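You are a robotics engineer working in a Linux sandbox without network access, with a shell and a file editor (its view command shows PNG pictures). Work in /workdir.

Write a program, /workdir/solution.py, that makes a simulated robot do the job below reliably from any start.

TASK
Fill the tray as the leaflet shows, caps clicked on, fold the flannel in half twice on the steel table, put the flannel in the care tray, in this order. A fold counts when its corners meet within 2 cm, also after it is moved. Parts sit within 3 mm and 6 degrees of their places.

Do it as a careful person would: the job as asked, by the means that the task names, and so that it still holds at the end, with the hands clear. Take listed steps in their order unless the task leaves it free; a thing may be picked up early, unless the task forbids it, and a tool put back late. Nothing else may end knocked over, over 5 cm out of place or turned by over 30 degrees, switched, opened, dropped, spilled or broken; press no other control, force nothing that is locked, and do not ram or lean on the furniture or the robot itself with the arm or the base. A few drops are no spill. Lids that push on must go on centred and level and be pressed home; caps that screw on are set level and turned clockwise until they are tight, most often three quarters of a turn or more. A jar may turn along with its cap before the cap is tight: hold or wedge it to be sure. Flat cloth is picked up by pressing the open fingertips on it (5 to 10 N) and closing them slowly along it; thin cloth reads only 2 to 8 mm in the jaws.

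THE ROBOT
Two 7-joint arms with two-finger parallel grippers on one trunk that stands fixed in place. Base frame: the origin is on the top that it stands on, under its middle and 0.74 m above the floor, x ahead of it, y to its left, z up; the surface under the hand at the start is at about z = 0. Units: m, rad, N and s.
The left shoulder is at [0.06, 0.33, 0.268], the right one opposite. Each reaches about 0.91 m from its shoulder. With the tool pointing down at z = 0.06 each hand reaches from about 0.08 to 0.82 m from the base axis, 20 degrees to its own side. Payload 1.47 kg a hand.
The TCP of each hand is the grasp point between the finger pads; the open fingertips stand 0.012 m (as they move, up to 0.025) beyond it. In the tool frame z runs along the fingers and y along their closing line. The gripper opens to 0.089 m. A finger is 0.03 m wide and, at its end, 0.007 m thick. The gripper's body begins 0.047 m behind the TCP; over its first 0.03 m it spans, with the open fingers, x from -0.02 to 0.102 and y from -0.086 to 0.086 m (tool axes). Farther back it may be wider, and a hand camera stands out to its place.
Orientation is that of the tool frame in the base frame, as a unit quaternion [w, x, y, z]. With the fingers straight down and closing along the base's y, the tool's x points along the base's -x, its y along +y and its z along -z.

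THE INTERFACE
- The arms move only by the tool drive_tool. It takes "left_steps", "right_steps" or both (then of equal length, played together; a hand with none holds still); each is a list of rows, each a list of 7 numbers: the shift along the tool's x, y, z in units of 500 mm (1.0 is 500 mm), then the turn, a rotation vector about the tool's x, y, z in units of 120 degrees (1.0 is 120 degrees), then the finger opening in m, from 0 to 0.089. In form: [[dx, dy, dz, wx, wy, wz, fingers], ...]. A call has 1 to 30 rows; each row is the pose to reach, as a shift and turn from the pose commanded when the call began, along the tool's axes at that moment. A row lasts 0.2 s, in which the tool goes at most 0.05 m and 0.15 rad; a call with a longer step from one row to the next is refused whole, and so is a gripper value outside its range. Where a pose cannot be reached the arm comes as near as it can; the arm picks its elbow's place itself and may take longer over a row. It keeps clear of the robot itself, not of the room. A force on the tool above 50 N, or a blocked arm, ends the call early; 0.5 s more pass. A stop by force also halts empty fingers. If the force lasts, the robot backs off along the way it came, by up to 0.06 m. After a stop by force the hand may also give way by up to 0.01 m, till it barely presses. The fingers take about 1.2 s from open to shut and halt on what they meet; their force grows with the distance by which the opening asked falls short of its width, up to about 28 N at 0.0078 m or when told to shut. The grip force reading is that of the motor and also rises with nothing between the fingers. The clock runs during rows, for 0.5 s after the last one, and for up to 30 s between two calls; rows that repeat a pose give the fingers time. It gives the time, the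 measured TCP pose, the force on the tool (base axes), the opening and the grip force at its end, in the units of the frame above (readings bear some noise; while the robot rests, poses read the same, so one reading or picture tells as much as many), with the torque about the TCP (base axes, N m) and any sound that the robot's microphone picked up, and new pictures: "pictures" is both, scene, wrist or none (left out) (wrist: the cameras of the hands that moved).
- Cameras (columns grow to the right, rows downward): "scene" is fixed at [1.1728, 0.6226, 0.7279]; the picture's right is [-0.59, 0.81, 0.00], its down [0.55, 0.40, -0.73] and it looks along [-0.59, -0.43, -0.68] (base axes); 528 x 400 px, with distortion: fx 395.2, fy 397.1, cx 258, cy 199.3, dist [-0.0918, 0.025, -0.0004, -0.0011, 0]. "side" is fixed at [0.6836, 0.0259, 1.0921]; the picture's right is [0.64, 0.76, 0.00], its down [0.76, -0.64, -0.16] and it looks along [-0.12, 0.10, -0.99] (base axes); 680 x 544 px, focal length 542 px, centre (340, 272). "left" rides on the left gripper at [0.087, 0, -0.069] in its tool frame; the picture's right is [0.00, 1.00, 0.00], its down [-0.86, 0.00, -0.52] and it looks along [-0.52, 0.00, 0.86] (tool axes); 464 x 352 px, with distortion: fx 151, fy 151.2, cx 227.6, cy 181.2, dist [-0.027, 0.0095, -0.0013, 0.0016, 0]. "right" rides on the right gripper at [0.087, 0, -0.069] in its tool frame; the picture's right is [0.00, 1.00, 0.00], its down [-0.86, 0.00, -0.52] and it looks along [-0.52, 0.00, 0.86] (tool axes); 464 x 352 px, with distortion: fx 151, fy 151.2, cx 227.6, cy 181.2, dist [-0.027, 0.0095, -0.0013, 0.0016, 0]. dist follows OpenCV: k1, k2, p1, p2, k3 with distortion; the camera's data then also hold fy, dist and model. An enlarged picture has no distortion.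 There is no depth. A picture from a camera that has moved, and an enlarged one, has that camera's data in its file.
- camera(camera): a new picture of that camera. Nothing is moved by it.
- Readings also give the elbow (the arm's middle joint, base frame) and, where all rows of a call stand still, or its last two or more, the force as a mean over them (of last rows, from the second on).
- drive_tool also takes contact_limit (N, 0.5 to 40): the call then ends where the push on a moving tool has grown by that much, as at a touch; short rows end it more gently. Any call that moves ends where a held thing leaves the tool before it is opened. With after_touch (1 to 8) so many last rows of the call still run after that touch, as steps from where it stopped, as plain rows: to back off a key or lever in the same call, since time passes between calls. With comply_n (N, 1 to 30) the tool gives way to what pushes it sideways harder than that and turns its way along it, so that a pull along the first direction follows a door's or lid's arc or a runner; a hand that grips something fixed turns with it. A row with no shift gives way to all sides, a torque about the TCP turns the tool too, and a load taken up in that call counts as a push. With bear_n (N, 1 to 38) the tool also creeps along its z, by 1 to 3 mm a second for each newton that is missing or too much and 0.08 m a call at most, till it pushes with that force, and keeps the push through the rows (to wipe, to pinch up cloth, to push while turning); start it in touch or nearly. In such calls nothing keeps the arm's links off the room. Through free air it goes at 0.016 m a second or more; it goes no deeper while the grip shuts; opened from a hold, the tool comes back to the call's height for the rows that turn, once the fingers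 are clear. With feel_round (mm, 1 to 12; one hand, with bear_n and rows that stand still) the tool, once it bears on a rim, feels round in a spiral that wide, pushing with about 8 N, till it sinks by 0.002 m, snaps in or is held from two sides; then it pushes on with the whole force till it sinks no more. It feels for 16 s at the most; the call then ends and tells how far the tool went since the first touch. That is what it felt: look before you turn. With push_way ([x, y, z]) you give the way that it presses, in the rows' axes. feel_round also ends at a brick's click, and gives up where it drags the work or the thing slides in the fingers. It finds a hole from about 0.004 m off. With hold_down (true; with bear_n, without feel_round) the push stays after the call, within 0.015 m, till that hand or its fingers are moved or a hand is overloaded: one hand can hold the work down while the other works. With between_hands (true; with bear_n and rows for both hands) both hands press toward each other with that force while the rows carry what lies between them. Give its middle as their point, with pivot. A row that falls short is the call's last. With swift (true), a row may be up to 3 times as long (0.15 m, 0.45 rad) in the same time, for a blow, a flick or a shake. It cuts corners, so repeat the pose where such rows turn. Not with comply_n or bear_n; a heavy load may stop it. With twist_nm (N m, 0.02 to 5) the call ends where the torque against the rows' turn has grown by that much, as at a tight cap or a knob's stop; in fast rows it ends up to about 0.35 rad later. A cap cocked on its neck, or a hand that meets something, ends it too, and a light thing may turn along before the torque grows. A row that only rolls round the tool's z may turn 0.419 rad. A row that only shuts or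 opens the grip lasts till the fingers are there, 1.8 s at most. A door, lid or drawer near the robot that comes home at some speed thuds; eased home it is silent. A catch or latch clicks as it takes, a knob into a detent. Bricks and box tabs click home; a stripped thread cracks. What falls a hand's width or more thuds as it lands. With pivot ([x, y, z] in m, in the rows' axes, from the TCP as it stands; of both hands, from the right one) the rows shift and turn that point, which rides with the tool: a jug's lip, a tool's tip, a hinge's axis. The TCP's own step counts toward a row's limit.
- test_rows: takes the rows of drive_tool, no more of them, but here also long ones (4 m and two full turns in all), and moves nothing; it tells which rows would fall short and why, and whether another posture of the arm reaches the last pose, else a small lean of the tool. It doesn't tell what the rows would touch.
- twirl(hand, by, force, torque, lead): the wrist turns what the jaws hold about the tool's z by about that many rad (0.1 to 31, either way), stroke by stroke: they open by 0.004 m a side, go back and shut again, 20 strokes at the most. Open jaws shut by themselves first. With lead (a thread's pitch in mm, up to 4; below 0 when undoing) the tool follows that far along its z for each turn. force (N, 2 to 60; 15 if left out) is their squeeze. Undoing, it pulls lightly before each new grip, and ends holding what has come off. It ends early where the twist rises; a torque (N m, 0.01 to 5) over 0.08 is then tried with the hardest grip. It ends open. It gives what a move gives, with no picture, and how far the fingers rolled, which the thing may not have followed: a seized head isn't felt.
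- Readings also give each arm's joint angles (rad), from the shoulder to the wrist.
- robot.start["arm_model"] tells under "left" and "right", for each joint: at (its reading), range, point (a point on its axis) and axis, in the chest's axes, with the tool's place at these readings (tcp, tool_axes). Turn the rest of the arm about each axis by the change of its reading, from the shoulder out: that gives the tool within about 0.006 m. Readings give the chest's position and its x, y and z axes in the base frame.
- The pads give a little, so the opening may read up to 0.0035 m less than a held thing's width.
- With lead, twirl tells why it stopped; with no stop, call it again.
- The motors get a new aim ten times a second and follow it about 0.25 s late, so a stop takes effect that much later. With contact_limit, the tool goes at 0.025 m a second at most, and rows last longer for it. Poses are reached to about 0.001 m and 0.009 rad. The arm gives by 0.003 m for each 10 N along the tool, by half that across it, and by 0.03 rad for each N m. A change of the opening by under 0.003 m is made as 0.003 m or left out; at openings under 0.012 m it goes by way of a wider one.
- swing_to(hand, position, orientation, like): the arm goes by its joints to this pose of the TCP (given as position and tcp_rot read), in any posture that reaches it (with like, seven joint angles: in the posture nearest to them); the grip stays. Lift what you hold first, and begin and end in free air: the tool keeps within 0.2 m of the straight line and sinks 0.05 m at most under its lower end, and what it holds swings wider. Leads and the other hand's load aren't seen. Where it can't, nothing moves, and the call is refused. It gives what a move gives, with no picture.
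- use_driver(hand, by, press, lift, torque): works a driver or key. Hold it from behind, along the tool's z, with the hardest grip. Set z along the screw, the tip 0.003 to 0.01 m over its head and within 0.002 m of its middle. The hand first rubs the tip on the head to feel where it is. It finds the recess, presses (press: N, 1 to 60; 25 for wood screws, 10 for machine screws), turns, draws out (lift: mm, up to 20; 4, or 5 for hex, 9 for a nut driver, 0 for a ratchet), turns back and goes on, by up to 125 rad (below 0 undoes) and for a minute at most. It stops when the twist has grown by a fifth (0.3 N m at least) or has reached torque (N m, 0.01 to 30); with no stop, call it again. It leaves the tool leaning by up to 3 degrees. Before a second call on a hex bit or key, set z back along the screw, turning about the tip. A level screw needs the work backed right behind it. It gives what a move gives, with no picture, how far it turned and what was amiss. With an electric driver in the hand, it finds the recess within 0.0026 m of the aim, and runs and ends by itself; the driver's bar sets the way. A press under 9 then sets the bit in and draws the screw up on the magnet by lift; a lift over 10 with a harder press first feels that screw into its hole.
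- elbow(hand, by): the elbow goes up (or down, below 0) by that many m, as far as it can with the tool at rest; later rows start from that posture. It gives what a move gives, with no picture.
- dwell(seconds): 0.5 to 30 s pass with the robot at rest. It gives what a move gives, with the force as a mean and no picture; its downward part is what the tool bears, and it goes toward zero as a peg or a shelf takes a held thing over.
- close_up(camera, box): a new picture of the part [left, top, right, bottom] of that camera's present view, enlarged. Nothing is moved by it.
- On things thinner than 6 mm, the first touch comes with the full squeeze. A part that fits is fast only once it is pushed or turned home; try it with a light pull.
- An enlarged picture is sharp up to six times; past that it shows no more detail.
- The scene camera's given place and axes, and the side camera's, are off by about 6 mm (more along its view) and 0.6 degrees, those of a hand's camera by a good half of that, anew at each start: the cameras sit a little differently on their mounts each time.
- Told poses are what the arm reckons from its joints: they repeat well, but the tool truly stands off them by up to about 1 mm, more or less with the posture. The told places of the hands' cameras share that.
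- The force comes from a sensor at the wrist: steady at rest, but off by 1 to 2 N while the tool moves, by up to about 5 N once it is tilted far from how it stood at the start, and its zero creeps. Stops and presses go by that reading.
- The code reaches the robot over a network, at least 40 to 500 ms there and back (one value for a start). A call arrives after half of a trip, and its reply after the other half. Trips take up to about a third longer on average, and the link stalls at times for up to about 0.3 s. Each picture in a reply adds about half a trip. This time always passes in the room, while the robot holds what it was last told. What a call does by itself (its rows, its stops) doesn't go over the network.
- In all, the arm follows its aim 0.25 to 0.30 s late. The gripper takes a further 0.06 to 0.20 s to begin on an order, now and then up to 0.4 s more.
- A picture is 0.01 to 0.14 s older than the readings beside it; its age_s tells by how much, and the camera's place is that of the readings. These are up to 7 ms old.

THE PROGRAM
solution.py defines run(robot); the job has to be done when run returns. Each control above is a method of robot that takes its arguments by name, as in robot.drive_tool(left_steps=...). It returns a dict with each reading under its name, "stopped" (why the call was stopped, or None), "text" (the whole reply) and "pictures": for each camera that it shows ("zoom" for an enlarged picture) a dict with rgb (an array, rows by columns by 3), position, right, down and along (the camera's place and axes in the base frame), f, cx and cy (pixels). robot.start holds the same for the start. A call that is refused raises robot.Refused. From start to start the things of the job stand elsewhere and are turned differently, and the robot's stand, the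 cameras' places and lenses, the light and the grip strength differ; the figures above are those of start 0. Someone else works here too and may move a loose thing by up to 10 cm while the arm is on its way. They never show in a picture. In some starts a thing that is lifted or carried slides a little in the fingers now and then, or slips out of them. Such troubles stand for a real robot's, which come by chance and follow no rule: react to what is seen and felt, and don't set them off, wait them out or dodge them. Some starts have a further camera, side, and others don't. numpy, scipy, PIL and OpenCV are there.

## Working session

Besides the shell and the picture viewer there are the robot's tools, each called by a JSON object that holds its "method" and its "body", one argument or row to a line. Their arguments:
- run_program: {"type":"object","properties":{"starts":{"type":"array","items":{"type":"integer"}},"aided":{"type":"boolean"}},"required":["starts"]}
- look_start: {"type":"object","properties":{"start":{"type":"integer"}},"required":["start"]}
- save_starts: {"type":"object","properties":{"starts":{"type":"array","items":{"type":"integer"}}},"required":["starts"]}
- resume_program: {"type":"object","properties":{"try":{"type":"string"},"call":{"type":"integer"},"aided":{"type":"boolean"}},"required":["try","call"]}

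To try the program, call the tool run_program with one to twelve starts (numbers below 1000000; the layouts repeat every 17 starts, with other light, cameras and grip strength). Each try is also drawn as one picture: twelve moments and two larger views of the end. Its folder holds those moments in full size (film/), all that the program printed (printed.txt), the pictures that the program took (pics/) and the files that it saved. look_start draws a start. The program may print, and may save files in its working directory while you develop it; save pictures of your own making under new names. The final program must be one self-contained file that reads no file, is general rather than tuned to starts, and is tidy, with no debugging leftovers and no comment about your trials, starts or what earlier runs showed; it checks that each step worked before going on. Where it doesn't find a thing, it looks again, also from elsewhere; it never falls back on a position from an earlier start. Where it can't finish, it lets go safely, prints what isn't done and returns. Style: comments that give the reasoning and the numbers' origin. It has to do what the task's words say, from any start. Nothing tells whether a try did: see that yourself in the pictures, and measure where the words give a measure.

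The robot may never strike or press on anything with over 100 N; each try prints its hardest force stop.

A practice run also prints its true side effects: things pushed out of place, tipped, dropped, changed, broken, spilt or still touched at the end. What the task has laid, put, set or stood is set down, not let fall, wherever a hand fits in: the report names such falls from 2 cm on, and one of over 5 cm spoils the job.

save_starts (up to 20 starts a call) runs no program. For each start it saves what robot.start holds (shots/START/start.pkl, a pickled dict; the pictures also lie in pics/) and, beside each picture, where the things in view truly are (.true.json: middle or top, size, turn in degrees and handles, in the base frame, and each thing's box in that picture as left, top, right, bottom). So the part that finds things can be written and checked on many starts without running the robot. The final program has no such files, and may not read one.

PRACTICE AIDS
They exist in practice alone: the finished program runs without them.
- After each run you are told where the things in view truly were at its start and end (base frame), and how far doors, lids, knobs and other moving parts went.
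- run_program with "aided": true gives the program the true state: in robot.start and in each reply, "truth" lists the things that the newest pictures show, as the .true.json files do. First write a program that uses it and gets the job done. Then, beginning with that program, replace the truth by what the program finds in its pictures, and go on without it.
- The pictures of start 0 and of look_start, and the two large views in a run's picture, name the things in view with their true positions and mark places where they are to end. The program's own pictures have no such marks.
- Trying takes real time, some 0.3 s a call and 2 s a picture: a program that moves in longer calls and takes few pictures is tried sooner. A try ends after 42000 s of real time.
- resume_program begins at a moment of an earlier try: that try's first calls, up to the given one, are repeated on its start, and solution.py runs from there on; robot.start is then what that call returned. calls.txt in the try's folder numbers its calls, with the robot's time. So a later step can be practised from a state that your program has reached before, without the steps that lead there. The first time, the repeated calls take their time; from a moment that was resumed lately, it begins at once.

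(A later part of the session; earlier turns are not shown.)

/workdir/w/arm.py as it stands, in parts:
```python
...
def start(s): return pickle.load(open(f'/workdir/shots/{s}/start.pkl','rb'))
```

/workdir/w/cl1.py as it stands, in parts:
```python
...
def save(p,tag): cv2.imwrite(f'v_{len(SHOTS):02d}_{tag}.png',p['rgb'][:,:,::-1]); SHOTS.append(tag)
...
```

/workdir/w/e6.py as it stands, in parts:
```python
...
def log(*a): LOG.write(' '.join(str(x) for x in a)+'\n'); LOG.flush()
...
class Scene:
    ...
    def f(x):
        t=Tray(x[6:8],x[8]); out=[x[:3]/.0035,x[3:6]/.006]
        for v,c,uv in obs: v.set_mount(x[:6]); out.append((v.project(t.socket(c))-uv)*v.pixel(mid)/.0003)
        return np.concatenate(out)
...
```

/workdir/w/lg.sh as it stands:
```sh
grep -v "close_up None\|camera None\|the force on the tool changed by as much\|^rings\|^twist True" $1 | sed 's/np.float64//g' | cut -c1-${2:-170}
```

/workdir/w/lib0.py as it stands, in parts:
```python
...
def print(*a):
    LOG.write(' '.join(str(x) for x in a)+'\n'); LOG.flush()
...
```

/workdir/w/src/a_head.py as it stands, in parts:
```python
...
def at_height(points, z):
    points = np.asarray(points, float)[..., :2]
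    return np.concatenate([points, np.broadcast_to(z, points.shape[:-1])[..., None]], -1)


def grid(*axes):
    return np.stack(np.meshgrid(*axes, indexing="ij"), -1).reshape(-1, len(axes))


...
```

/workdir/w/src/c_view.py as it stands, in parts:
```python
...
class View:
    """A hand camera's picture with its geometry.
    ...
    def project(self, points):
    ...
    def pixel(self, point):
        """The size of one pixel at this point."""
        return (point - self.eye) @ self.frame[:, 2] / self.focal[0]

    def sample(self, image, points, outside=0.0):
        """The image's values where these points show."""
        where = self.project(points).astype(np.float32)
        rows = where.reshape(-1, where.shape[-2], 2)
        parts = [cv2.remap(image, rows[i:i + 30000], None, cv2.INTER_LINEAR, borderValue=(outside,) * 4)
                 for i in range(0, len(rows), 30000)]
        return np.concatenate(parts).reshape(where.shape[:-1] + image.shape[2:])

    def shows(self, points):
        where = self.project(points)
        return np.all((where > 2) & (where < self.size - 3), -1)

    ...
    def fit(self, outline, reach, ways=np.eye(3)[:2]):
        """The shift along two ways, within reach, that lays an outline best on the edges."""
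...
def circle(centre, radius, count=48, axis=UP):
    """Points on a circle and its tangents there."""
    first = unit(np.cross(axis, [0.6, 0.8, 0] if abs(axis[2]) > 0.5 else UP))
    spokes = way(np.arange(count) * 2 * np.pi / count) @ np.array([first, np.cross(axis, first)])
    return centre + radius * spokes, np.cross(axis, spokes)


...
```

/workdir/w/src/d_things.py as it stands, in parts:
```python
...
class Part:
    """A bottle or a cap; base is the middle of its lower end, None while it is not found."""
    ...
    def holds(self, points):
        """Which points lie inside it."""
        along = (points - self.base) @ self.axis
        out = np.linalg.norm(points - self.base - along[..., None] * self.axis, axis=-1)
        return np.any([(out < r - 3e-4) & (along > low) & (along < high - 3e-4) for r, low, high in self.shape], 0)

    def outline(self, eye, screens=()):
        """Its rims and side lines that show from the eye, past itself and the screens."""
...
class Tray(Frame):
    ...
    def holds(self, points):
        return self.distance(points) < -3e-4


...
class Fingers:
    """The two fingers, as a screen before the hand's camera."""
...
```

```bash
cd /workdir && for s in 102 103 104 105 106 107 109 111 113 114 115 117; do echo "-- $s"; python3 - $s <<'E'
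import sys,re,numpy as np
cur='';g=''
for l in open(f'runs/010_start{sys.argv[1]}/log.txt'):
    if l.startswith('=='): cur=l[3:40].strip()
    if l.startswith('grip'): g=l.strip()
    m=re.match(r'(\w+) slide mm \[(.*)\] (\S+) w (\S+)',l)
    if m:
        v=np.array(m[2].split(),float)
        if np.abs(v).max()>1.6 or m[3] not in('0','1'): print(cur,'|',g,'|',l.strip())
    if 'TROUBLE' in l: print(cur,'|',g,l.strip()[:80])
E
done
```

```text
-- 102
yellow bottle t 106 yaw 6 pitch 20 ro | grip 0.0338 21.5 TROUBLE stopped in row 8 (left hand): the held thing left the tool; the commande
orange cap t 136 yaw -13 pitch 0 room | grip 0.0296 21.6 | in slide mm [ 0.6 -1.4 -2.1] 0 w 0.0296
blue cap t 166 yaw -38 pitch 0 room 0 | grip 0.0258 21.8 | over slide mm [ 0.6 -1.9  0.5] 0 w 0.0258
yellow cap t 240 yaw -43 pitch 0 room | grip 0.0338 21.8 TROUBLE no bottle
red cap t 252 yaw -40 pitch 10 room 0 | grip 0.0239 21.5 | in slide mm [ 1.2  0.9 -5.8] 3 w 0.0239
-- 103
red bottle t 54 yaw -107 pitch 0 room | grip 0.022 17.0 | lifted slide mm [-0.9  0.4 -1.8] 0 w 0.022
yellow cap t 231 yaw -27 pitch 0 room | grip 0.034 21.2 | in slide mm [-1.   0.3 -3.6] 1 w 0.034
white cap t 283 yaw -33 pitch 0 room | grip 0.0395 16.9 | over slide mm [-0.1  0.1 -1.7] 1 w 0.0395
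white cap t 283 yaw -33 pitch 0 room | grip 0.0395 16.9 | in slide mm [-0.9 -0.9 -4.3] 2 w 0.0395
-- 104
white bottle t 103 yaw -22 pitch 0 ro | grip 0.0355 20.4 | lifted slide mm [ 4.  -4.4 -1.4] 7 w 0.0355
white bottle t 103 yaw -22 pitch 0 ro | grip 0.0355 20.4 | over slide mm [ 3.6 -4.8 -0.8] 8 w 0.0355
white bottle t 103 yaw -22 pitch 0 ro | grip 0.0355 20.4 | in slide mm [ 4.3 -4.8 -0.9] 7 w 0.0355
red cap t 165 yaw -13 pitch 0 room 0. | grip 0.024 21.0 | in slide mm [-0.3 -0.3 -3.3] 2 w 0.0235
blue cap t 303 yaw -19 pitch 0 room 0 | grip 0.026 20.8 | in slide mm [ -0.9   0.3 -11. ] 1 w 0.0255
orange cap t 348 yaw -10 pitch 0 room | grip 0.0295 20.8 | in slide mm [-0.5  0.2 -5.4] 1 w 0.0293
-- 105
white bottle t 98 yaw 9 pitch 20 room | grip 0.0374 27.5 | over slide mm [0.4 1.8 0.5] 1 w 0.0374
orange cap t 205 yaw -40 pitch 0 room | grip 0.0297 27.3 | in slide mm [-0.9  0.  -4.2] 1 w 0.0297
yellow cap t 355 yaw -14 pitch 0 room | grip 0.0336 27.4 | in slide mm [-0.1  0.5 -2. ] 15 w 0.0333
red cap t 406 yaw -29 pitch 0 room 0. | grip 0.0241 27.6 | in slide mm [-0.9  0.1 -2.9] 2 w 0.0241
-- 106
white bottle t 91 yaw 10 pitch 0 room | grip 0.0377 23.5 | in slide mm [0.4 1.7 0. ] 0 w 0.0377
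red bottle t 133 yaw 11 pitch 0 room | grip 0.0216 23.1 TROUBLE stopped in row 8 (left hand): the held thing left the tool; the commande
red cap t 314 yaw -89 pitch 10 room 0 | grip 0.0237 23.5 TROUBLE no bottle
-- 107
red cap t 146 yaw -21 pitch 0 room 0. | grip 0.0237 28.0 | in slide mm [-0.3 -0.1 -0.2] 2 w 0.0237
yellow cap t 193 yaw -35 pitch 0 room | grip 0.0335 27.6 | in slide mm [-0.8 -0.4 -3.2] 1 w 0.0335
white cap t 242 yaw -63 pitch 0 room | grip 0.0395 26.9 | in slide mm [-0.9 -0.2 -1.8] 1 w 0.0393
blue cap t 287 yaw -50 pitch 0 room 0 | grip 0.0252 24.8 | in slide mm [-0.6 -1.5 -1.5] 2 w 0.0252
-- 109
yellow cap t 272 yaw 11 pitch 0 room | grip 0.034 27.3 | in slide mm [ 0.6  0.9 -2.7] 1 w 0.0336
red cap t 321 yaw -8 pitch 10 room 0. | grip 0.0237 24.1 | in slide mm [-0.   0.3 -0.6] 2 w 0.0237
-- 111
orange cap t 136 yaw -13 pitch 0 room | grip 0.03 26.7 | in slide mm [-0.1  0.8 -1.6] 3 w 0.03
yellow cap t 238 yaw -34 pitch 0 room | grip 0.0336 21.5 | in slide mm [-1.4 -1.5 -2.1] 1 w 0.0336
red cap t 271 yaw -54 pitch 0 room 0. | grip 0.024 25.4 | in slide mm [-1.  -0.5 -0.5] 3 w 0.0236
-- 113
yellow bottle t 124 yaw 16 pitch 10 r | grip 0.0341 26.9 TROUBLE stopped in row 3 (left hand): the held thing left the tool; the commande
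orange cap t 154 yaw -3 pitch 10 room | grip 0.0297 26.8 | in slide mm [ 0.3 -0.2 -1.1] 2 w 0.0297
white cap t 235 yaw -118 pitch 0 room | grip 0.0396 27.8 | in slide mm [ 0.6  0.4 -3.8] 0 w 0.0396
yellow cap t 279 yaw -59 pitch 0 room | grip 0.0337 27.4 TROUBLE no bottle
red cap t 291 yaw -108 pitch 10 room | grip 0.0235 27.6 | in slide mm [-0.1  0.9 -0.6] 2 w 0.0235
-- 114
orange bottle t 49 yaw -53 pitch 0 ro | grip 0.03 24.1 | over slide mm [0.7 2.4 0.6] 1 w 0.03
orange bottle t 49 yaw -53 pitch 0 ro | grip 0.03 24.1 | in slide mm [ 0.7  2.  -0.2] 0 w 0.03
white cap t 225 yaw -20 pitch 0 room | grip 0.04 21.7 | in slide mm [ -2.9  -0.8 -25.2] 0 w 0.0391
yellow cap t 274 yaw -130 pitch 0 roo | grip 0.034 27.7 | in slide mm [-0.5  0.3 -2.6] 2 w 0.034
red cap t 309 yaw -47 pitch 0 room 0. | grip 0.024 27.2 | in slide mm [-0.3 -0.9 -8.9] 2 w 0.024
-- 115
red cap t 186 yaw 24 pitch 0 room 0.0 | grip 0.0238 20.8 | in slide mm [ 0.2  0.  -1.8] 3 w 0.0238
yellow cap t 242 yaw -45 pitch 0 room | grip 0.0331 22.0 | over slide mm [0.1 0.  3.4] 0 w 0.0335
white cap t 301 yaw -57 pitch 0 room | grip 0.0398 20.4 | in slide mm [-0.1 -1.3 -3.1] 1 w 0.0394
orange cap t 398 yaw -25 pitch 0 room | grip 0.0296 21.6 | in slide mm [-0.1  0.2 -2.7] 0 w 0.0293
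-- 117
white cap t 222 yaw -33 pitch 0 room | grip 0.04 27.0 | in slide mm [-0.8  0.3 -4.6] 0 w 0.0397
yellow cap t 271 yaw -25 pitch 0 room | grip 0.0335 27.1 | in slide mm [-0.  -1.1 -3.8] 1 w 0.0335
red cap t 306 yaw -19 pitch 0 room 0. | grip 0.0235 26.9 | in slide mm [-1.  -0.9 -8.5] 5 w 0.0235
```

```bash
cd /workdir && sh w/lg.sh runs/010_start104/log.txt | sed -n '/orange cap/,/^true/p'; echo; sh w/lg.sh runs/010_start105/log.txt | sed -n '/== blue cap/,/^true/p;/== orange cap/,/^true/p'; grep -B8 -A2 -m1 TROUBLE runs/010_start102/log.txt | cut -c1-250
```

```text
== orange cap t 348 yaw -10 pitch 0 room 0.042 open 0.052 j3 0.211
grip 0.0295 20.8
lifted slide mm [ 0.8  0.3 -0.2] 0 w 0.0295
over slide mm [ 0.4  0.1 -0.2] 0 w 0.0295
host [-1.3606 -6.4079  8.    ]
sink z 6.2 xy [ 1.5 -0.4] F [-0.4, 0.6, 0.0] []
    drive_tool None {'the left tool went since the first touch': [-0.0002, -0.0005, -0.0001]}
feel z 2.7 xy [ 2.5 -1. ] F [0.3, -0.2, 6.7] []
push z 2.6 xy [ 3.5 -1.1] F [-0.4, 0.2, 0.7] []
push z 2.7 xy [ 4.4 -1.5] F [-0.4, 0.2, 0.0] []
push z 2.6 xy [ 4.5 -1.7] F [-0.3, -0.1, 0.5] []
push z 2.6 xy [ 4.3 -1.4] F [-0.2, 0.1, 0.6] []
in slide mm [-0.5  0.2 -5.4] 1 w 0.0293
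touch z 20.5 xy [ 4.9 -0.4] F [-0.1, 0.3, 0.1] []
tip z 0.1126 cap top 0.122
press z 3.5 xy [ 5.  -0.7] F [-1.3, 0.4, 4.6] []
true [108.6  60.6 -86. ] 90

== orange cap t 205 yaw -40 pitch 0 room 0.039 open 0.052 j3 0.237
grip 0.0297 27.3
lifted slide mm [ 0.7 -1.1  0.8] 0 w 0.0297
over slide mm [ 0.3  0.6 -0.3] 0 w 0.0297
host [-3.1246  5.7536  8.    ]
sink z 6.0 xy [ 2.5 -0.6] F [-0.1, 0.4, -0.9] []
    drive_tool None {'the left tool went since the first touch': [-0.0005, 0.0, -0.0002]}
feel z 3.5 xy [ 3.  -0.8] F [-1.2, 0.8, 7.1] []
push z 4.3 xy [ 5.3 -1.3] F [-0.3, 0.4, 1.4] []
push z 4.4 xy [ 5.4 -1.6] F [-0.2, 0.5, 1.3] []
push z 4.4 xy [ 5.3 -1.8] F [-0.1, 0.3, 0.8] []
push z 4.8 xy [ 5.8 -1.9] F [-0.3, 0.4, 0.5] []
in slide mm [-0.9  0.  -4.2] 1 w 0.0297
    drive_tool None {'heard': 'thud'}
touch z 21.4 xy [ 3.8 -3.1] F [0.2, 0.1, -0.2] []
tip z 0.11350000000000002 cap top 0.123
press z 3.5 xy [ 4.2 -3.2] F [0.0, 0.3, 3.0] []
true [101.9 -76.2 -88. ] 180
== blue cap t 255 yaw 8 pitch 0 room 0.012 open 0.048 j3 0.108
grip 0.0252 27.5
lifted slide mm [ 0.8  1.1 -0.5] 0 w 0.0252
over slide mm [-0.6  0.8 -0.4] 1 w 0.0252
host [-0.6705  2.8245  8.    ]
sink z 7.2 xy [ 1.3 -0.7] F [0.0, 0.4, 1.6] []
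    drive_tool None {'the left tool went since the first touch': [0.0, -0.0001, -0.0001]}
feel z 6.8 xy [ 2.3 -0.7] F [0.5, 0.4, 7.0] []
push z 7.0 xy [ 3.  -0.8] F [0.2, 0.3, 1.0] []
push z 7.3 xy [ 3.5 -0.5] F [0.3, 0.4, 0.3] []
push z 7.3 xy [ 3.5 -0.7] F [0.4, 0.1, 0.9] []
push z 6.9 xy [ 4.2 -1.2] F [0.4, 0.3, 0.7] []
in slide mm [-0.3  1.  -1.1] 1 w 0.0255
    drive_tool None {'heard': 'thud'}
    drive_tool None {'heard': 'thud, thud, thud'}
touch z 18.0 xy [ 4. -2.] F [0.2, 0.0, -0.7] []
tip z 0.09789999999999999 cap top 0.10800000000000001
press z 3.9 xy [ 5.9 -2.7] F [-1.1, 0.2, 7.6] []
true [ 786.3 -477.2 -815. ] 88
    close_up None {'4.90 times; it has an f, cx and cy of its own': ''}
== yellow bottle t 106 yaw 6 pitch 20 room 0.022 open 0.056 j3 -0.124
    close_up None {'3.52 times; it has an f, cx and cy of its own': ''}
grip 0.0338 21.5
    close_up None {'3.49 times; it has an f, cx and cy of its own': ''}
lifted slide mm [-0.4  0.2  0.4] 0 w 0.0338
   MOVED orange cap [0.695, 0.179, 0.013] [0.704, 0.178, 0.013] t 113.4 tcp [0.6421, 0.2739, 0.1369]
    drive_tool stopped in row 8 (left hand): the held thing left the tool; the commanded pose is now the measured one {'stopped in row 8 (left hand)': 'the held thing left the tool; the commanded pose is now the measured one'}
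TROUBLE stopped in row 8 (left hand): the held thing left the tool; the commanded pose is now the measured one
   MOVED orange cap [0.704, 0.178, 0.013] [0.714, 0.175, 0.013] t 114.6 tcp [0.642, 0.2743, 0.1367]
    close_up None {'3.81 times; it has an f, cx and cy of its own': ''}
```

```bash
cd /workdir
cat > w/dat.py <<'E'
import pickle,cv2,numpy as np,sys,glob
sys.path.insert(0,'/workdir/w')
def lib(*extra):
    src=''.join(open(f).read() for f in sorted(glob.glob('/workdir/w/src/*.py')) if not extra or f.split('/')[-1][0] in extra[0]); g={'__name__':'__main__'}; exec(compile(src,'lib','exec'),g); return g
def load(s,run='010'):
    D=pickle.load(open(f'/workdir/runs/{run}_start{s}/data.pkl','rb'))
    for d in D: d['pic']['rgb']=cv2.imdecode(d['pic']['rgb'],1)
    return D
def mount(s,run='010'):
    l=[l for l in open(f'/workdir/runs/{run}_start{s}/log.txt') if l.startswith('mount')][0]; return np.array(l.split('[')[1].split(']')[0].split(),float)
def sheet(ims,cols,out,scale=1):
    from PIL import Image
    ims=[np.clip(i,0,255).astype(np.uint8) for i in ims]; h=max(i.shape[0] for i in ims); w=max(i.shape[1] for i in ims)
    M=np.zeros((h*((len(ims)+cols-1)//cols),w*cols,3),np.uint8)
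    for k,i in enumerate(ims): M[k//cols*h:k//cols*h+i.shape[0],k%cols*w:k%cols*w+i.shape[1]]=i if i.ndim==3 else i[...,None]
    if scale!=1: M=cv2.resize(M,None,fx=scale,fy=scale,interpolation=cv2.INTER_AREA)
    Image.fromarray(M).save(out)
STARTS=[102,103,104,105,106,107,109,111,113,114,115,117]
E
python3 - <<'E'
import sys; sys.path.insert(0,'/workdir/w')
from dat import *
D=load(107); print(D[10]['pic']['rgb'].shape)
ims=[d['pic']['rgb'] for t in('hover','low','over') for d in D if d['tag']==t and 'cap' not in d['part']]
sheet(ims,5,'w/m1.png',400/ims[0].shape[1])
ims=[d['pic']['rgb'] for t in('hover','low','over','after') for d in D if d['tag']==t and 'cap' in d['part']]
sheet(ims,5,'w/m2.png',400/ims[0].shape[1])
E
```

```text
(354, 464, 3)
```

View /workdir/w/m1.png

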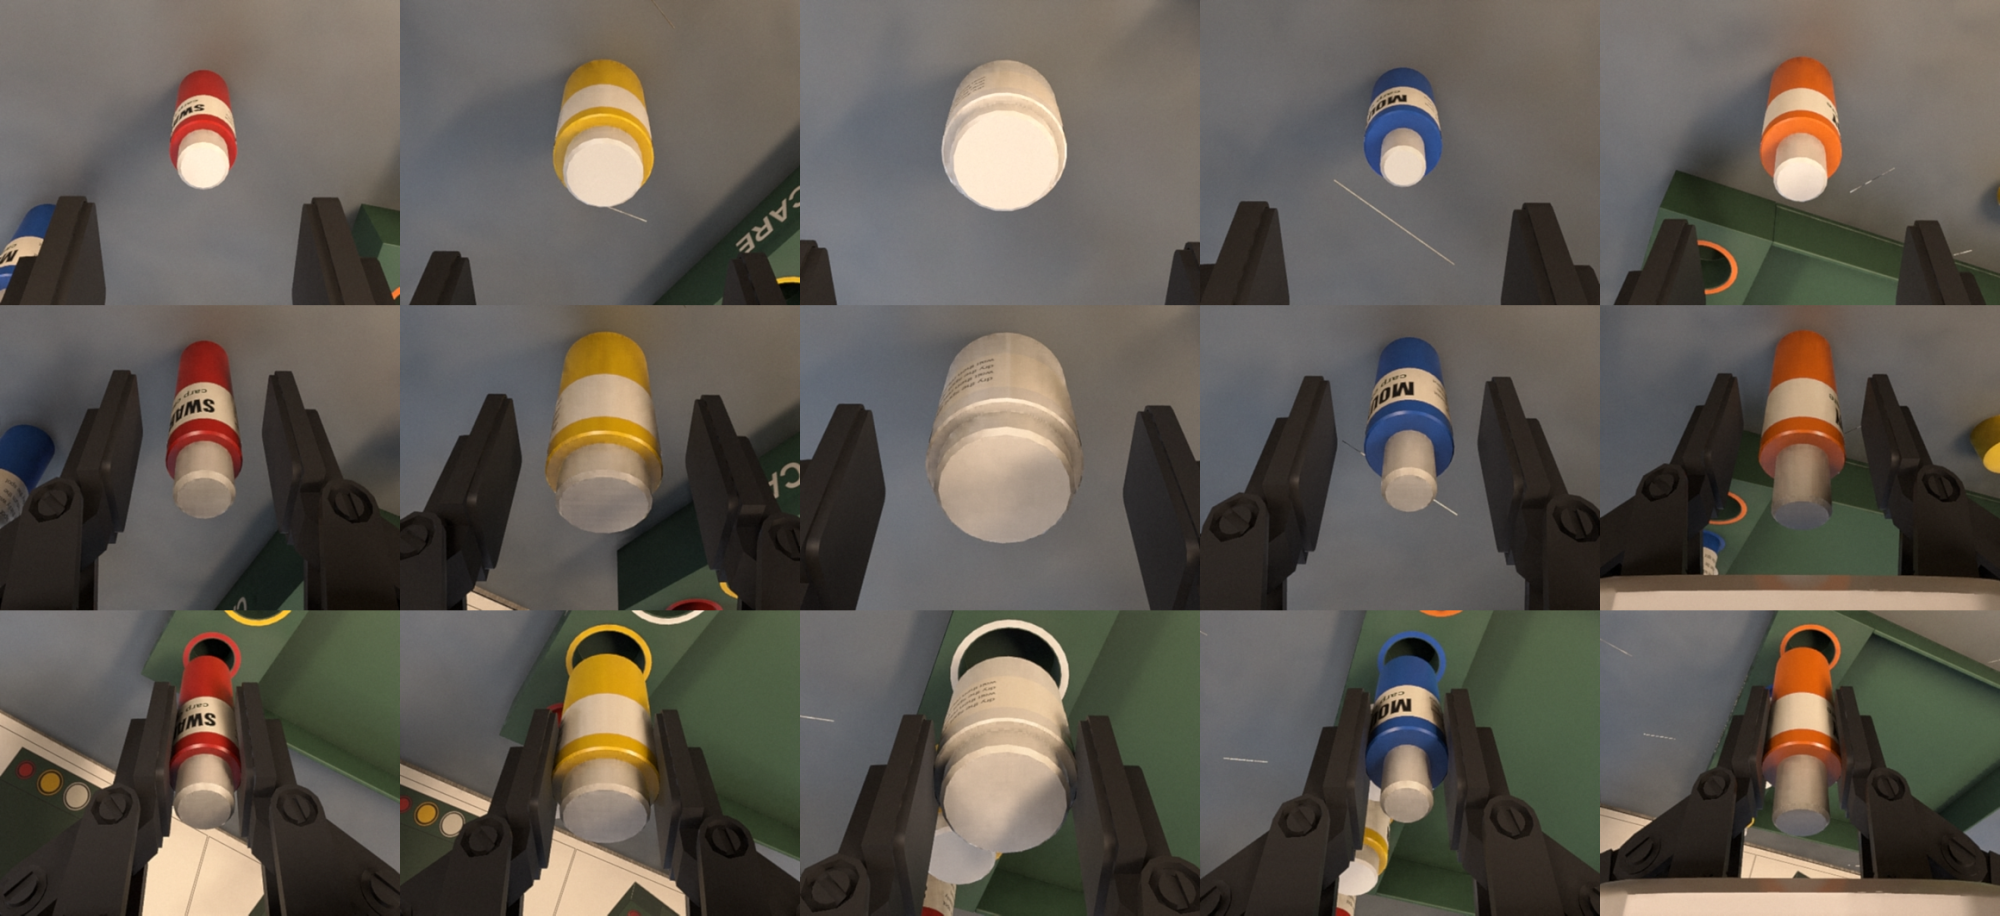

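View /workdir/w/m2.png

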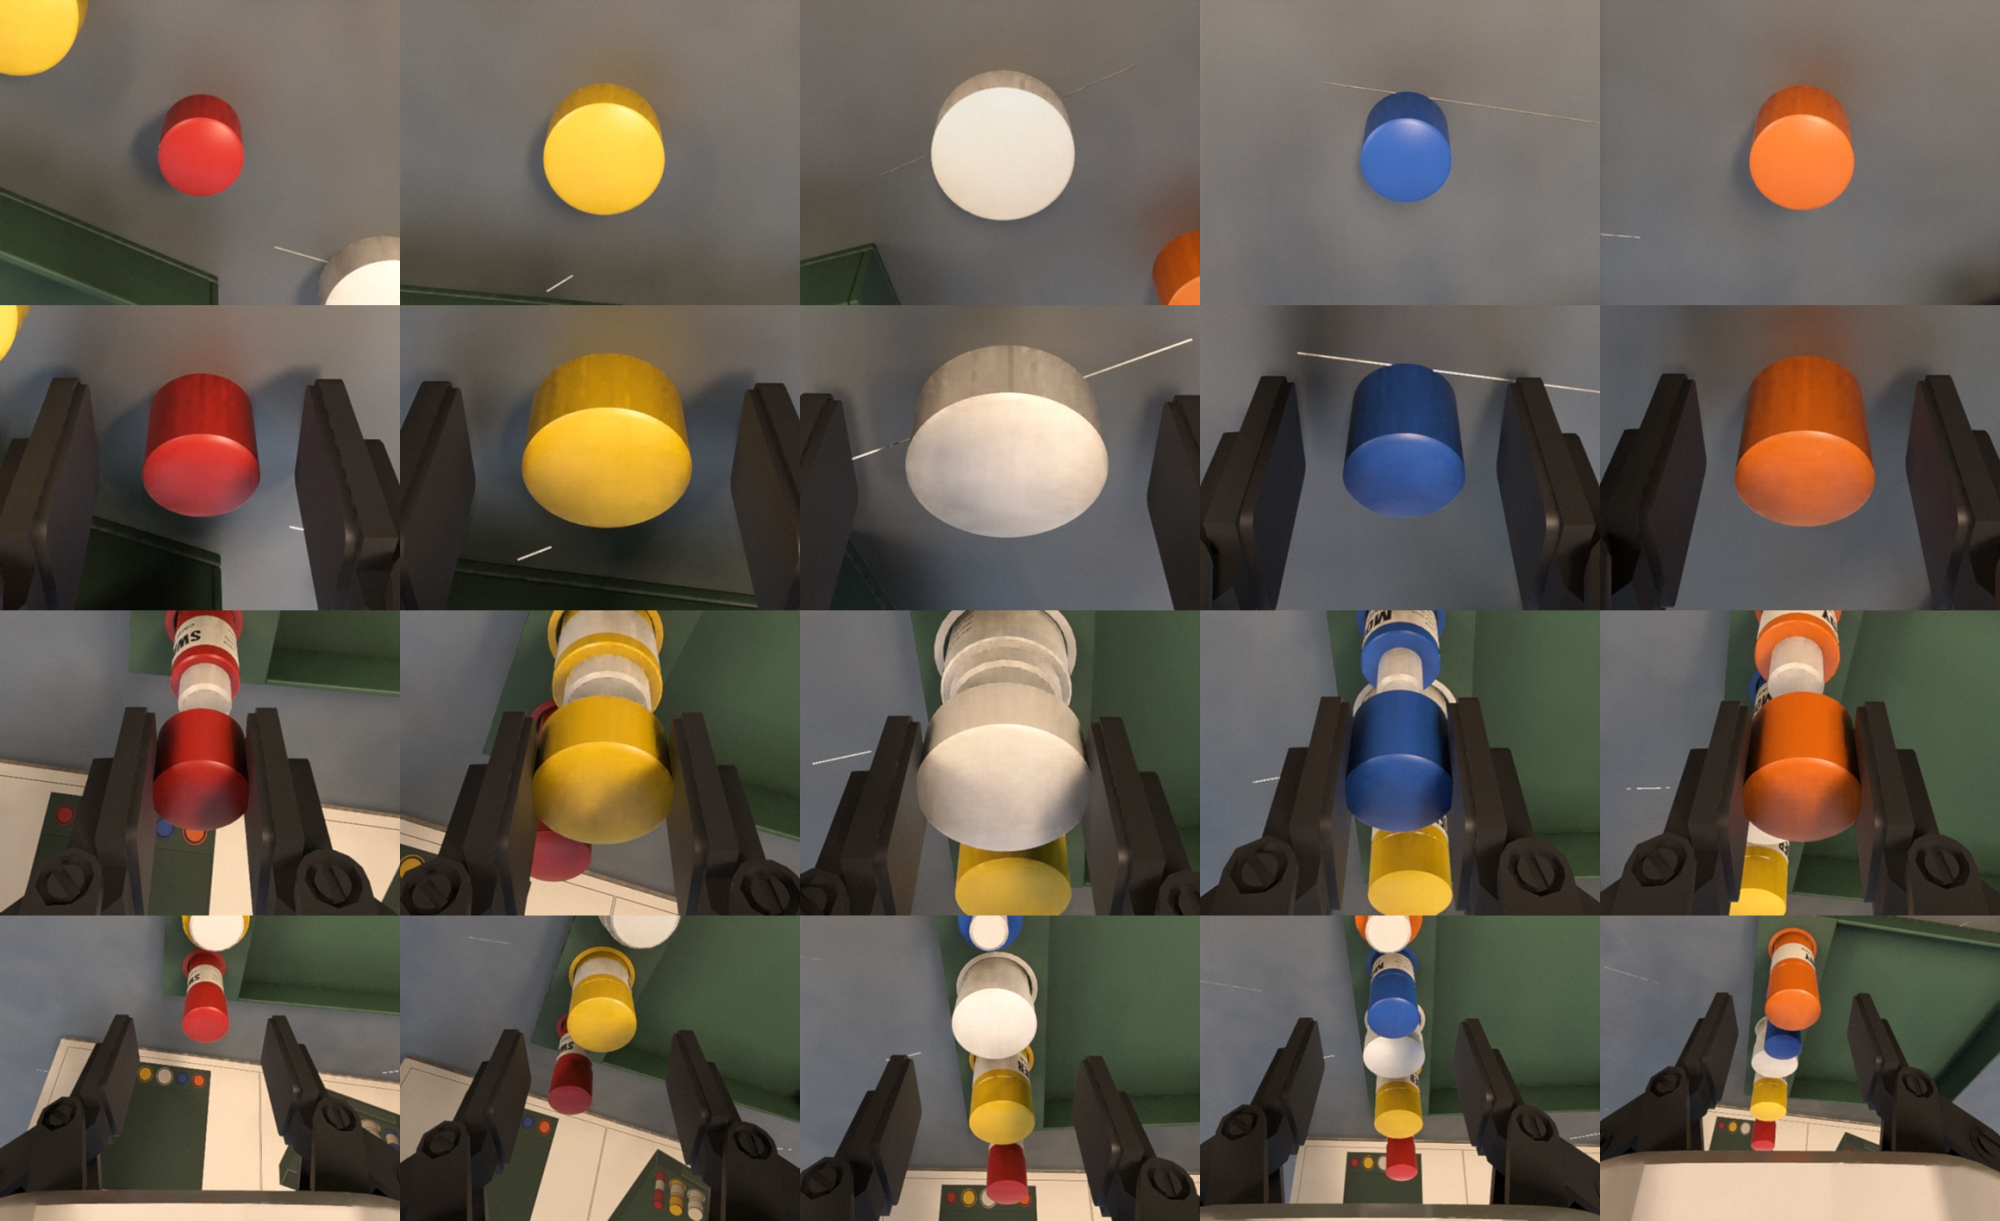

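```bash
cd /workdir && python3 - <<'E'
import re,numpy as np,collections
for s in [102,103,104,105,106,107,109,111,113,114,115,117]:
    out=[];b=[]
    for blk in open(f'runs/010_start{s}/log.txt').read().split('\n== ')[1:]:
        L=[l for l in blk.split('\n') if re.match(r'(sink|feel|push|touch|press) z',l)]
        name=blk.split()[0][0]
        if not L: continue
        z=[float(l.split()[2]) for l in L]
        if blk.split()[1]=='bottle': b.append(f"{name}:{z[0]:.0f}"+(f">{z[-1]:.0f}" if len(z)>1 else '')); continue
        sn=[l.split()[0]+str(i) for i,l in enumerate(L) if 'snap' in l]
        F=re.search(r'F \[(.*?)\]',L[-1])[1].split(',')[2]
        out.append(f"{name} {z[0]-8:.1f} {'/'.join(sn) or '--'} t{z[-2]:.1f}{F}")
    print(s,' '.join(b),'|',' | '.join(out))
E
python3 - <<'E'
import pickle,numpy as np
for k in range(17):
    s=pickle.load(open(f'/workdir/shots/{k}/start.pkl','rb')); print(k,s['chest position'],np.round(s['left_position'],2),np.round(s['right_position'],2),list(s['pictures']),round(s['pictures']['left']['f']),s['pictures']['left']['rgb'].shape) if k%3==0 else 0
E
grep -h "^twist" runs/010_start*/log.txt | awk '{print $2}' | sort | uniq -c; grep -h "^twist False" runs/010_start*/log.txt | cut -c1-220 | head -5; grep -h REFUSED runs/010_start*/log.txt | cut -c1-200 | head -3
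```

```text
102 o:-23 b:-22 w:-2>-22 r:-22 | o -17.7 press6 t14.1 30.7 | b -14.2 press6 t14.9 30.7 | w -6.7 push2 t13.4 32.4 | r -10.8 push2 t10.1 25.2
103 r:-2>-22 y:-22 w:-22 b:-22 o:-22 | r -10.6 press7 t13.4 3.3 | y -8.8 press7 t13.4 2.8 | w -5.9 press7 t14.4 3.1 | b -14.7 press6 t13.0 34.0
104 r:-2>-22 y:-22 w:-0>-17 b:-22 o:0>-22 | r -10.9 push2 t10.8 36.0 | y -9.1 press7 t13.1 3.4 | w -5.6 press7 t13.6 35.2 | b -9.0 press7 t17.3 22.4 | o -1.8 -- t20.5 4.6
105 o:-22 b:-22 w:-1>-23 y:-22 r:-0>-23 | o -2.0 -- t21.4 3.0 | b -0.8 -- t18.0 7.6 | w -7.1 push2 t10.7 29.4 | y -4.1 press7 t20.7 17.0 | r -2.3 push2 t11.4 24.5
106 o:-22 b:-22 w:-22 y:-22 | o -16.4 press6 t10.2 29.8 | b -15.1 push1 t11.0 30.5 | w -6.7 push2 t12.8 31.6 | y -8.4 push2 t11.9 28.3
107 r:-2>-22 y:-22 w:-22 b:-22 o:-22 | r -10.5 push2 t11.7 32.3 | y -9.0 press7 t13.2 32.6 | w -6.8 press7 t13.5 31.0 | b -1.4 press7 t12.9 27.5 | o -1.3 press7 t12.3 26.5
109 o:-22 b:-22 w:-22 y:-22 r:-22 | o -16.8 push3 t10.1 31.9 | b -14.7 push3 t10.0 32.6 | w -6.9 push2 t12.7 31.7 | y -4.8 sink0 t12.0 29.6 | r -10.5 push2 t9.7 26.1
111 o:-22 b:-22 w:-22 y:-22 r:-22 | o -17.3 press6 t13.5 34.4 | b -14.4 press6 t12.9 36.2 | w -6.8 press7 t14.8 31.0 | y -2.3 push2 t12.4 30.6 | r -0.9 push3 t12.8 26.5
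113 o:-22 b:-2>-23 w:-22 r:-22 | o -16.9 press6 t11.9 32.0 | b -1.6 push2 t8.6 30.5 | w -2.9 push2 t13.2 31.2 | r -0.9 push5 t10.9 26.9
114 o:-22 b:-22 w:-22 y:-22 r:-1>-22 | o -17.2 push4 t12.2 33.7 | b -14.7 push2 t10.5 32.5 | w -6.8 push3 t12.8 32.3 | y -2.1 press7 t14.7 27.9 | r -3.8 press7 t12.7 24.4
115 r:-22 y:-22 w:-22 b:-22 o:-22 | r -10.7 press7 t12.5 35.0 | y -5.3 press7 t12.7 2.3 | w -6.4 push2 t12.9 2.9 | b -14.8 press6 t10.9 34.5 | o -8.5 push2 t10.8 35.3
117 o:-22 b:-22 w:-22 y:-22 r:-22 | o -16.4 push1 t9.8 36.3 | b -14.3 press6 t13.0 35.0 | w -6.8 push2 t12.2 2.2 | y -2.4 press7 t13.2 32.1 | r -5.3 press7 t13.1 28.8
0 [-0.0001, 0.0001, 0.268] [0.35 0.3  0.34] [ 0.46 -0.06  0.24] ['scene', 'right', 'left', 'side'] 151 (352, 464, 3)
3 [0.0001, 0.0, 0.2679] [0.41 0.45 0.34] [ 0.46 -0.01  0.32] ['scene', 'right', 'left', 'side'] 151 (352, 464, 3)
6 [0.0, 0.0, 0.268] [0.35 0.31 0.34] [ 0.38 -0.08  0.3 ] ['scene', 'right', 'left', 'side'] 151 (352, 464, 3)
9 [0.0, -0.0, 0.268] [0.4  0.5  0.33] [0.39 0.05 0.3 ] ['scene', 'right', 'left', 'side'] 151 (352, 464, 3)
12 [0.0, 0.0001, 0.2681] [0.46 0.39 0.29] [0.46 0.02 0.25] ['scene', 'right', 'left', 'side'] 151 (352, 464, 3)
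15 [-0.0001, 0.0002, 0.2681] [0.46 0.45 0.24] [0.39 0.03 0.29] ['scene', 'right', 'left', 'side'] 151 (352, 464, 3)
     14 True
```

```bash
cd /workdir && cat > w/t1.py <<'E'
import sys; sys.path.insert(0,'/workdir/w')
from dat import *
g=lib('abcd'); globals().update({k:v for k,v in g.items() if k!='__name__'})
COL={'antiseptic spray bottle':'orange','mouth drops bottle':'blue','wound gel jar':'white','wound powder shaker':'yellow','swab tube':'red'}
SH={'orange':((.015,0,.066),(.009,.066,.084)),'blue':((.013,0,.056),(.007,.056,.072)),'white':((.019,0,.044),(.0155,.044,.052)),'yellow':((.017,0,.056),(.013,.056,.066)),'red':((.011,0,.064),(.008,.064,.076))}
s=107; D=load(s); m=mount(s); ims=[]
for d in D:
    if d['tag']=='low' and d['part'] in COL:
        c=COL[d['part']]; v=View(d['pic'],d['tool'],m); p=Part(c,'bottle',SH[c],np.array(d['truth'][d['part']]['centre'])*[1,1,0])
        sh,q=v.fit(p.outline(v.eye),.003); p.base=p.base+sh; print(c,sh,q)
        im=cv2.resize(v.rgb,None,fx=3,fy=3,interpolation=cv2.INTER_CUBIC); uv=(v.project(p.outline(v.eye)[0])+.5)*3-.5
        for x in uv: cv2.circle(im,tuple(int(round(a)) for a in x),2,(0,255,0),-1)
        ims.append(im[30:900,450:950])
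sheet(ims,5,'w/m1.png',.8)
ims=[]
for s,name in((105,'orange cap'),(104,'orange cap'),(102,'wound powder shaker'),(106,'swab tube'),(113,'wound powder shaker')):
    D=load(s); m=mount(s); best=[]
    for i,d in enumerate(D):
        t=d['truth'][name]
        if t['tilt']>60:
            v=View(d['pic'],d['tool'],m); P=np.array(t['centre'])
            if v.shows(P) and (P-v.eye)@v.frame[:,2]>0: best.append((v.pixel(P),i,v.project(P).astype(int)))
    print(s,name,[(i,round(1000*a,2)) for a,i,_ in best],t)
    for a,i,(x,y) in sorted(best,key=lambda b:b[0])[:2]:
        r=int(.06/a); ims.append(cv2.resize(cv2.getRectSubPix(D[i]['pic']['rgb'],(2*r,2*r),(float(x),float(y))),(300,300)))
sheet(ims,5,'w/m2.png')
E
python3 w/t1.py
```

```text
red [-0.00076462 -0.00069511  0.        ] 0.330467474842492
yellow [-0.00072583 -0.00138568  0.        ] 0.23383506957374361
white [-0.00112593 -0.00085785  0.        ] 0.21550175947611921
blue [-0.00099559 -0.00179206  0.        ] 0.25101772679162093
orange [-0.0006555  -0.00024581  0.        ] 0.3022288723874436
105 orange cap [(56, np.float64(0.58)), (68, np.float64(0.71)), (72, np.float64(0.52)), (74, np.float64(0.96)), (75, np.float64(1.12))] {'name': 'orange cap', 'centre': [0.644, 0.097, 0.013], 'size': [0.03, 0.03, 0.026], 'yaw': -168.0, 'tilt': 180, 'foot_top_z': [0.0, 0.026]}
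104 orange cap [] {'name': 'orange cap', 'centre': [0.711, 0.322, 0.015], 'size': [0.03, 0.03, 0.026], 'yaw': -1.0, 'tilt': 90, 'foot_top_z': [-0.003, 0.032]}
102 wound powder shaker [(38, np.float64(0.72)), (39, np.float64(0.53)), (41, np.float64(0.43)), (42, np.float64(0.27)), (43, np.float64(0.28)), (44, np.float64(0.23)), (45, np.float64(0.4)), (69, np.float64(0.61))] {'name': 'wound powder shaker', 'centre': [0.68, 0.212, 0.017], 'size': [0.034, 0.034, 0.066], 'yaw': -7.0, 'tilt': 90, 'foot_top_z': [-0.005, 0.039]}
106 swab tube [(50, np.float64(0.46)), (57, np.float64(0.42)), (59, np.float64(0.72)), (65, np.float64(0.73)), (68, np.float64(0.98))] {'name': 'swab tube', 'centre': [0.585, 0.314, 0.015], 'size': [0.022, 0.022, 0.076], 'yaw': -77.0, 'tilt': 90, 'foot_top_z': [0.002, 0.028]}
113 wound powder shaker [(52, np.float64(1.33)), (66, np.float64(1.1))] {'name': 'wound powder shaker', 'centre': [0.807, 0.536, 0.017], 'size': [0.034, 0.034, 0.066], 'yaw': -83.0, 'tilt': 90, 'foot_top_z': [0.0, 0.034]}
```

View /workdir/w/m1.png

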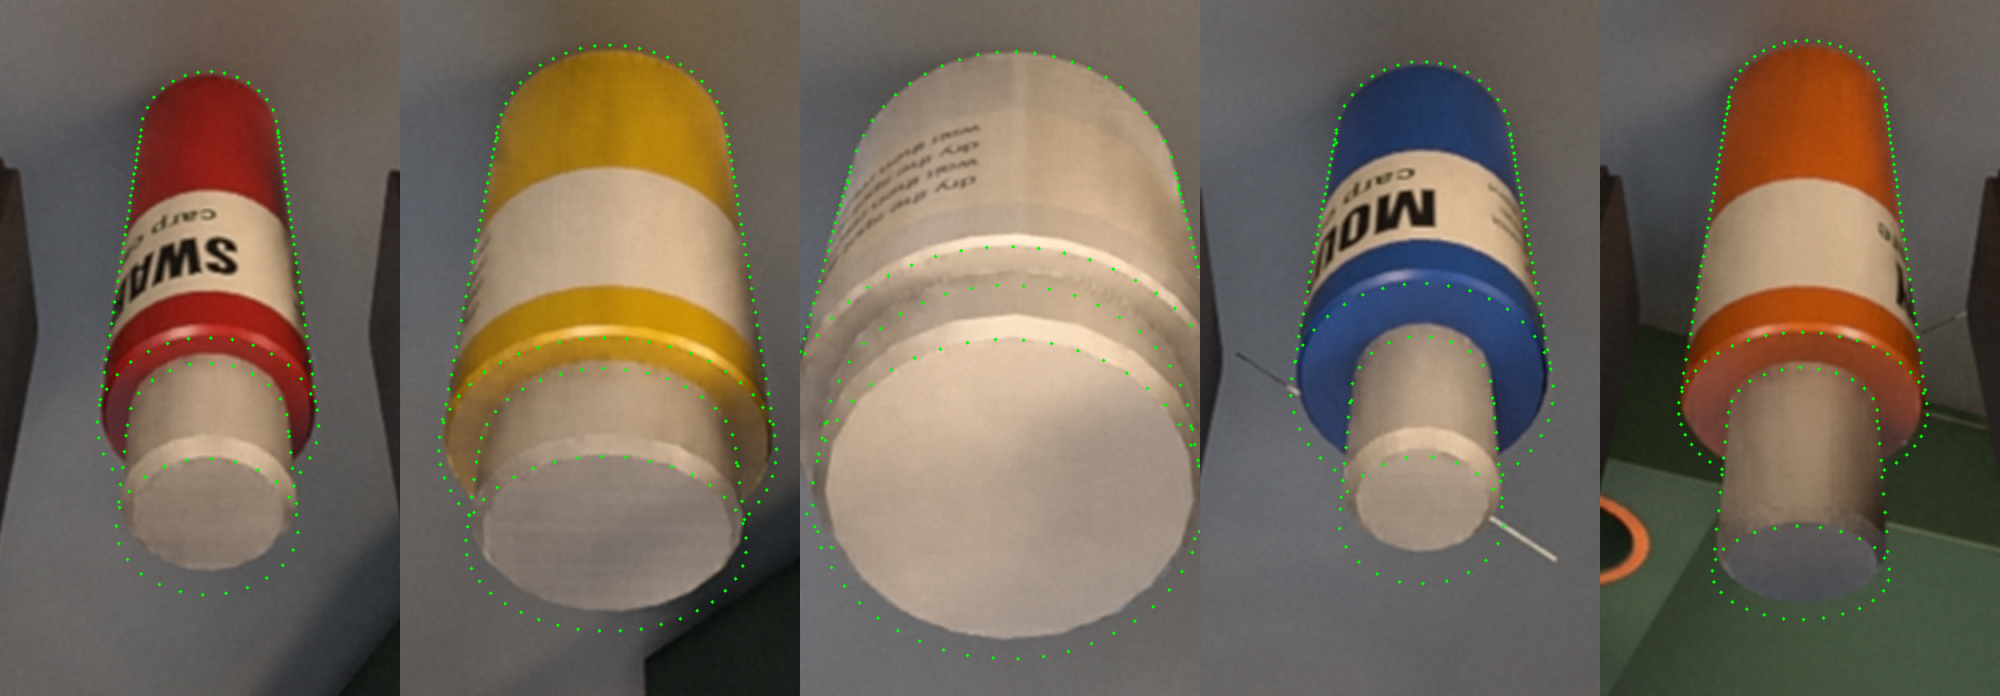

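View /workdir/w/m2.png

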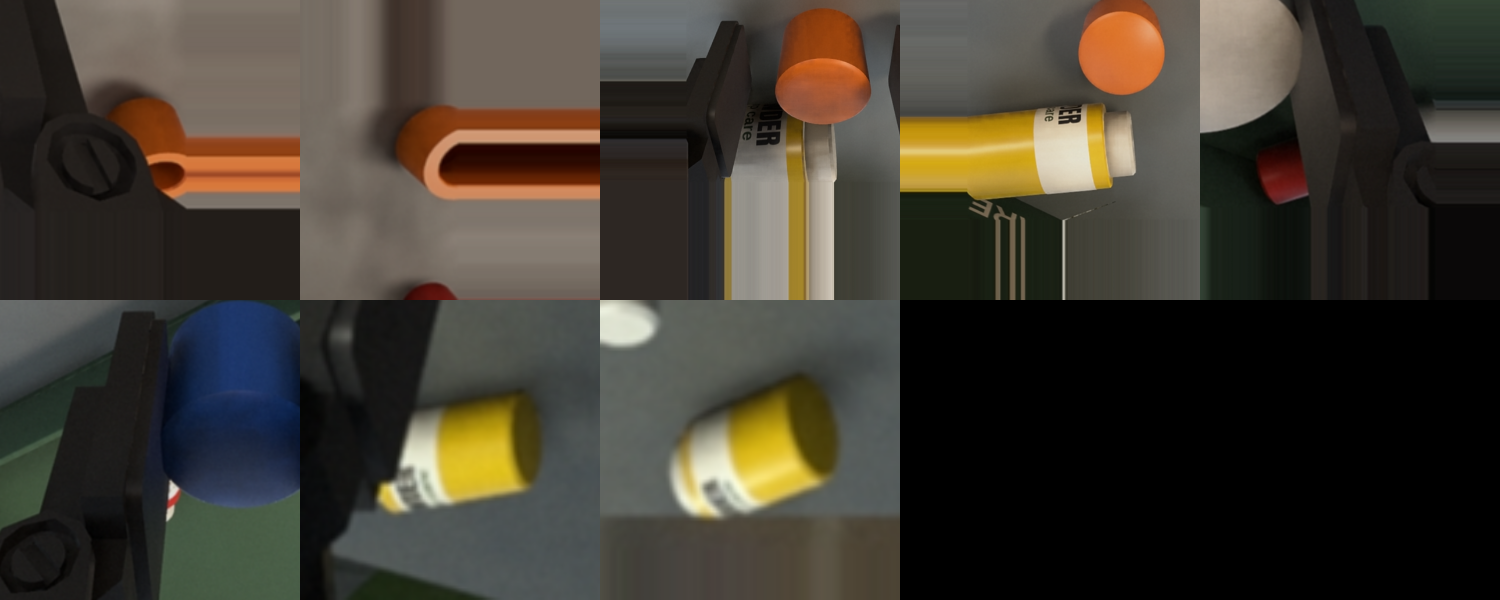

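```bash
cd /workdir && python3 - <<'E'
import sys; sys.path.insert(0,'/workdir/w')
from dat import *
ims=[]
for s in (105,115):
    D=load(s); ims+=[D[i]['pic']['rgb'] for i in (0,3,6,4,5)]
sheet(ims,5,'w/m1.png',.86)
g=lib('abcd'); globals().update({k:v for k,v in g.items() if k!='__name__'})
ims=[]
for s in STARTS[:12:2]:
    D=load(s); m=mount(s); P=at_height(grid(np.arange(1.15,-.15,-.003),np.arange(.95,-.55,-.003)),0); n=len(np.arange(.95,-.55,-.003)); P=P.reshape(-1,n,3)
    A=[]
    for d in D[:9]:
        v=View(d['pic'],d['tool'],m); a=v.sample(v.rgb,P); ok=v.shows(P)&~Fingers(*d['tool'],.089).holds(P)&(v.project(P)[...,1]<(215 if d['tag']=='whole' else 999)); a[~ok]=np.nan; A.append(a)
    import warnings; warnings.simplefilter('ignore'); ims.append(np.nan_to_num(np.nanmedian(A,0)))
sheet(ims,3,'w/m2.png')
E
```

```text
(no output)
```

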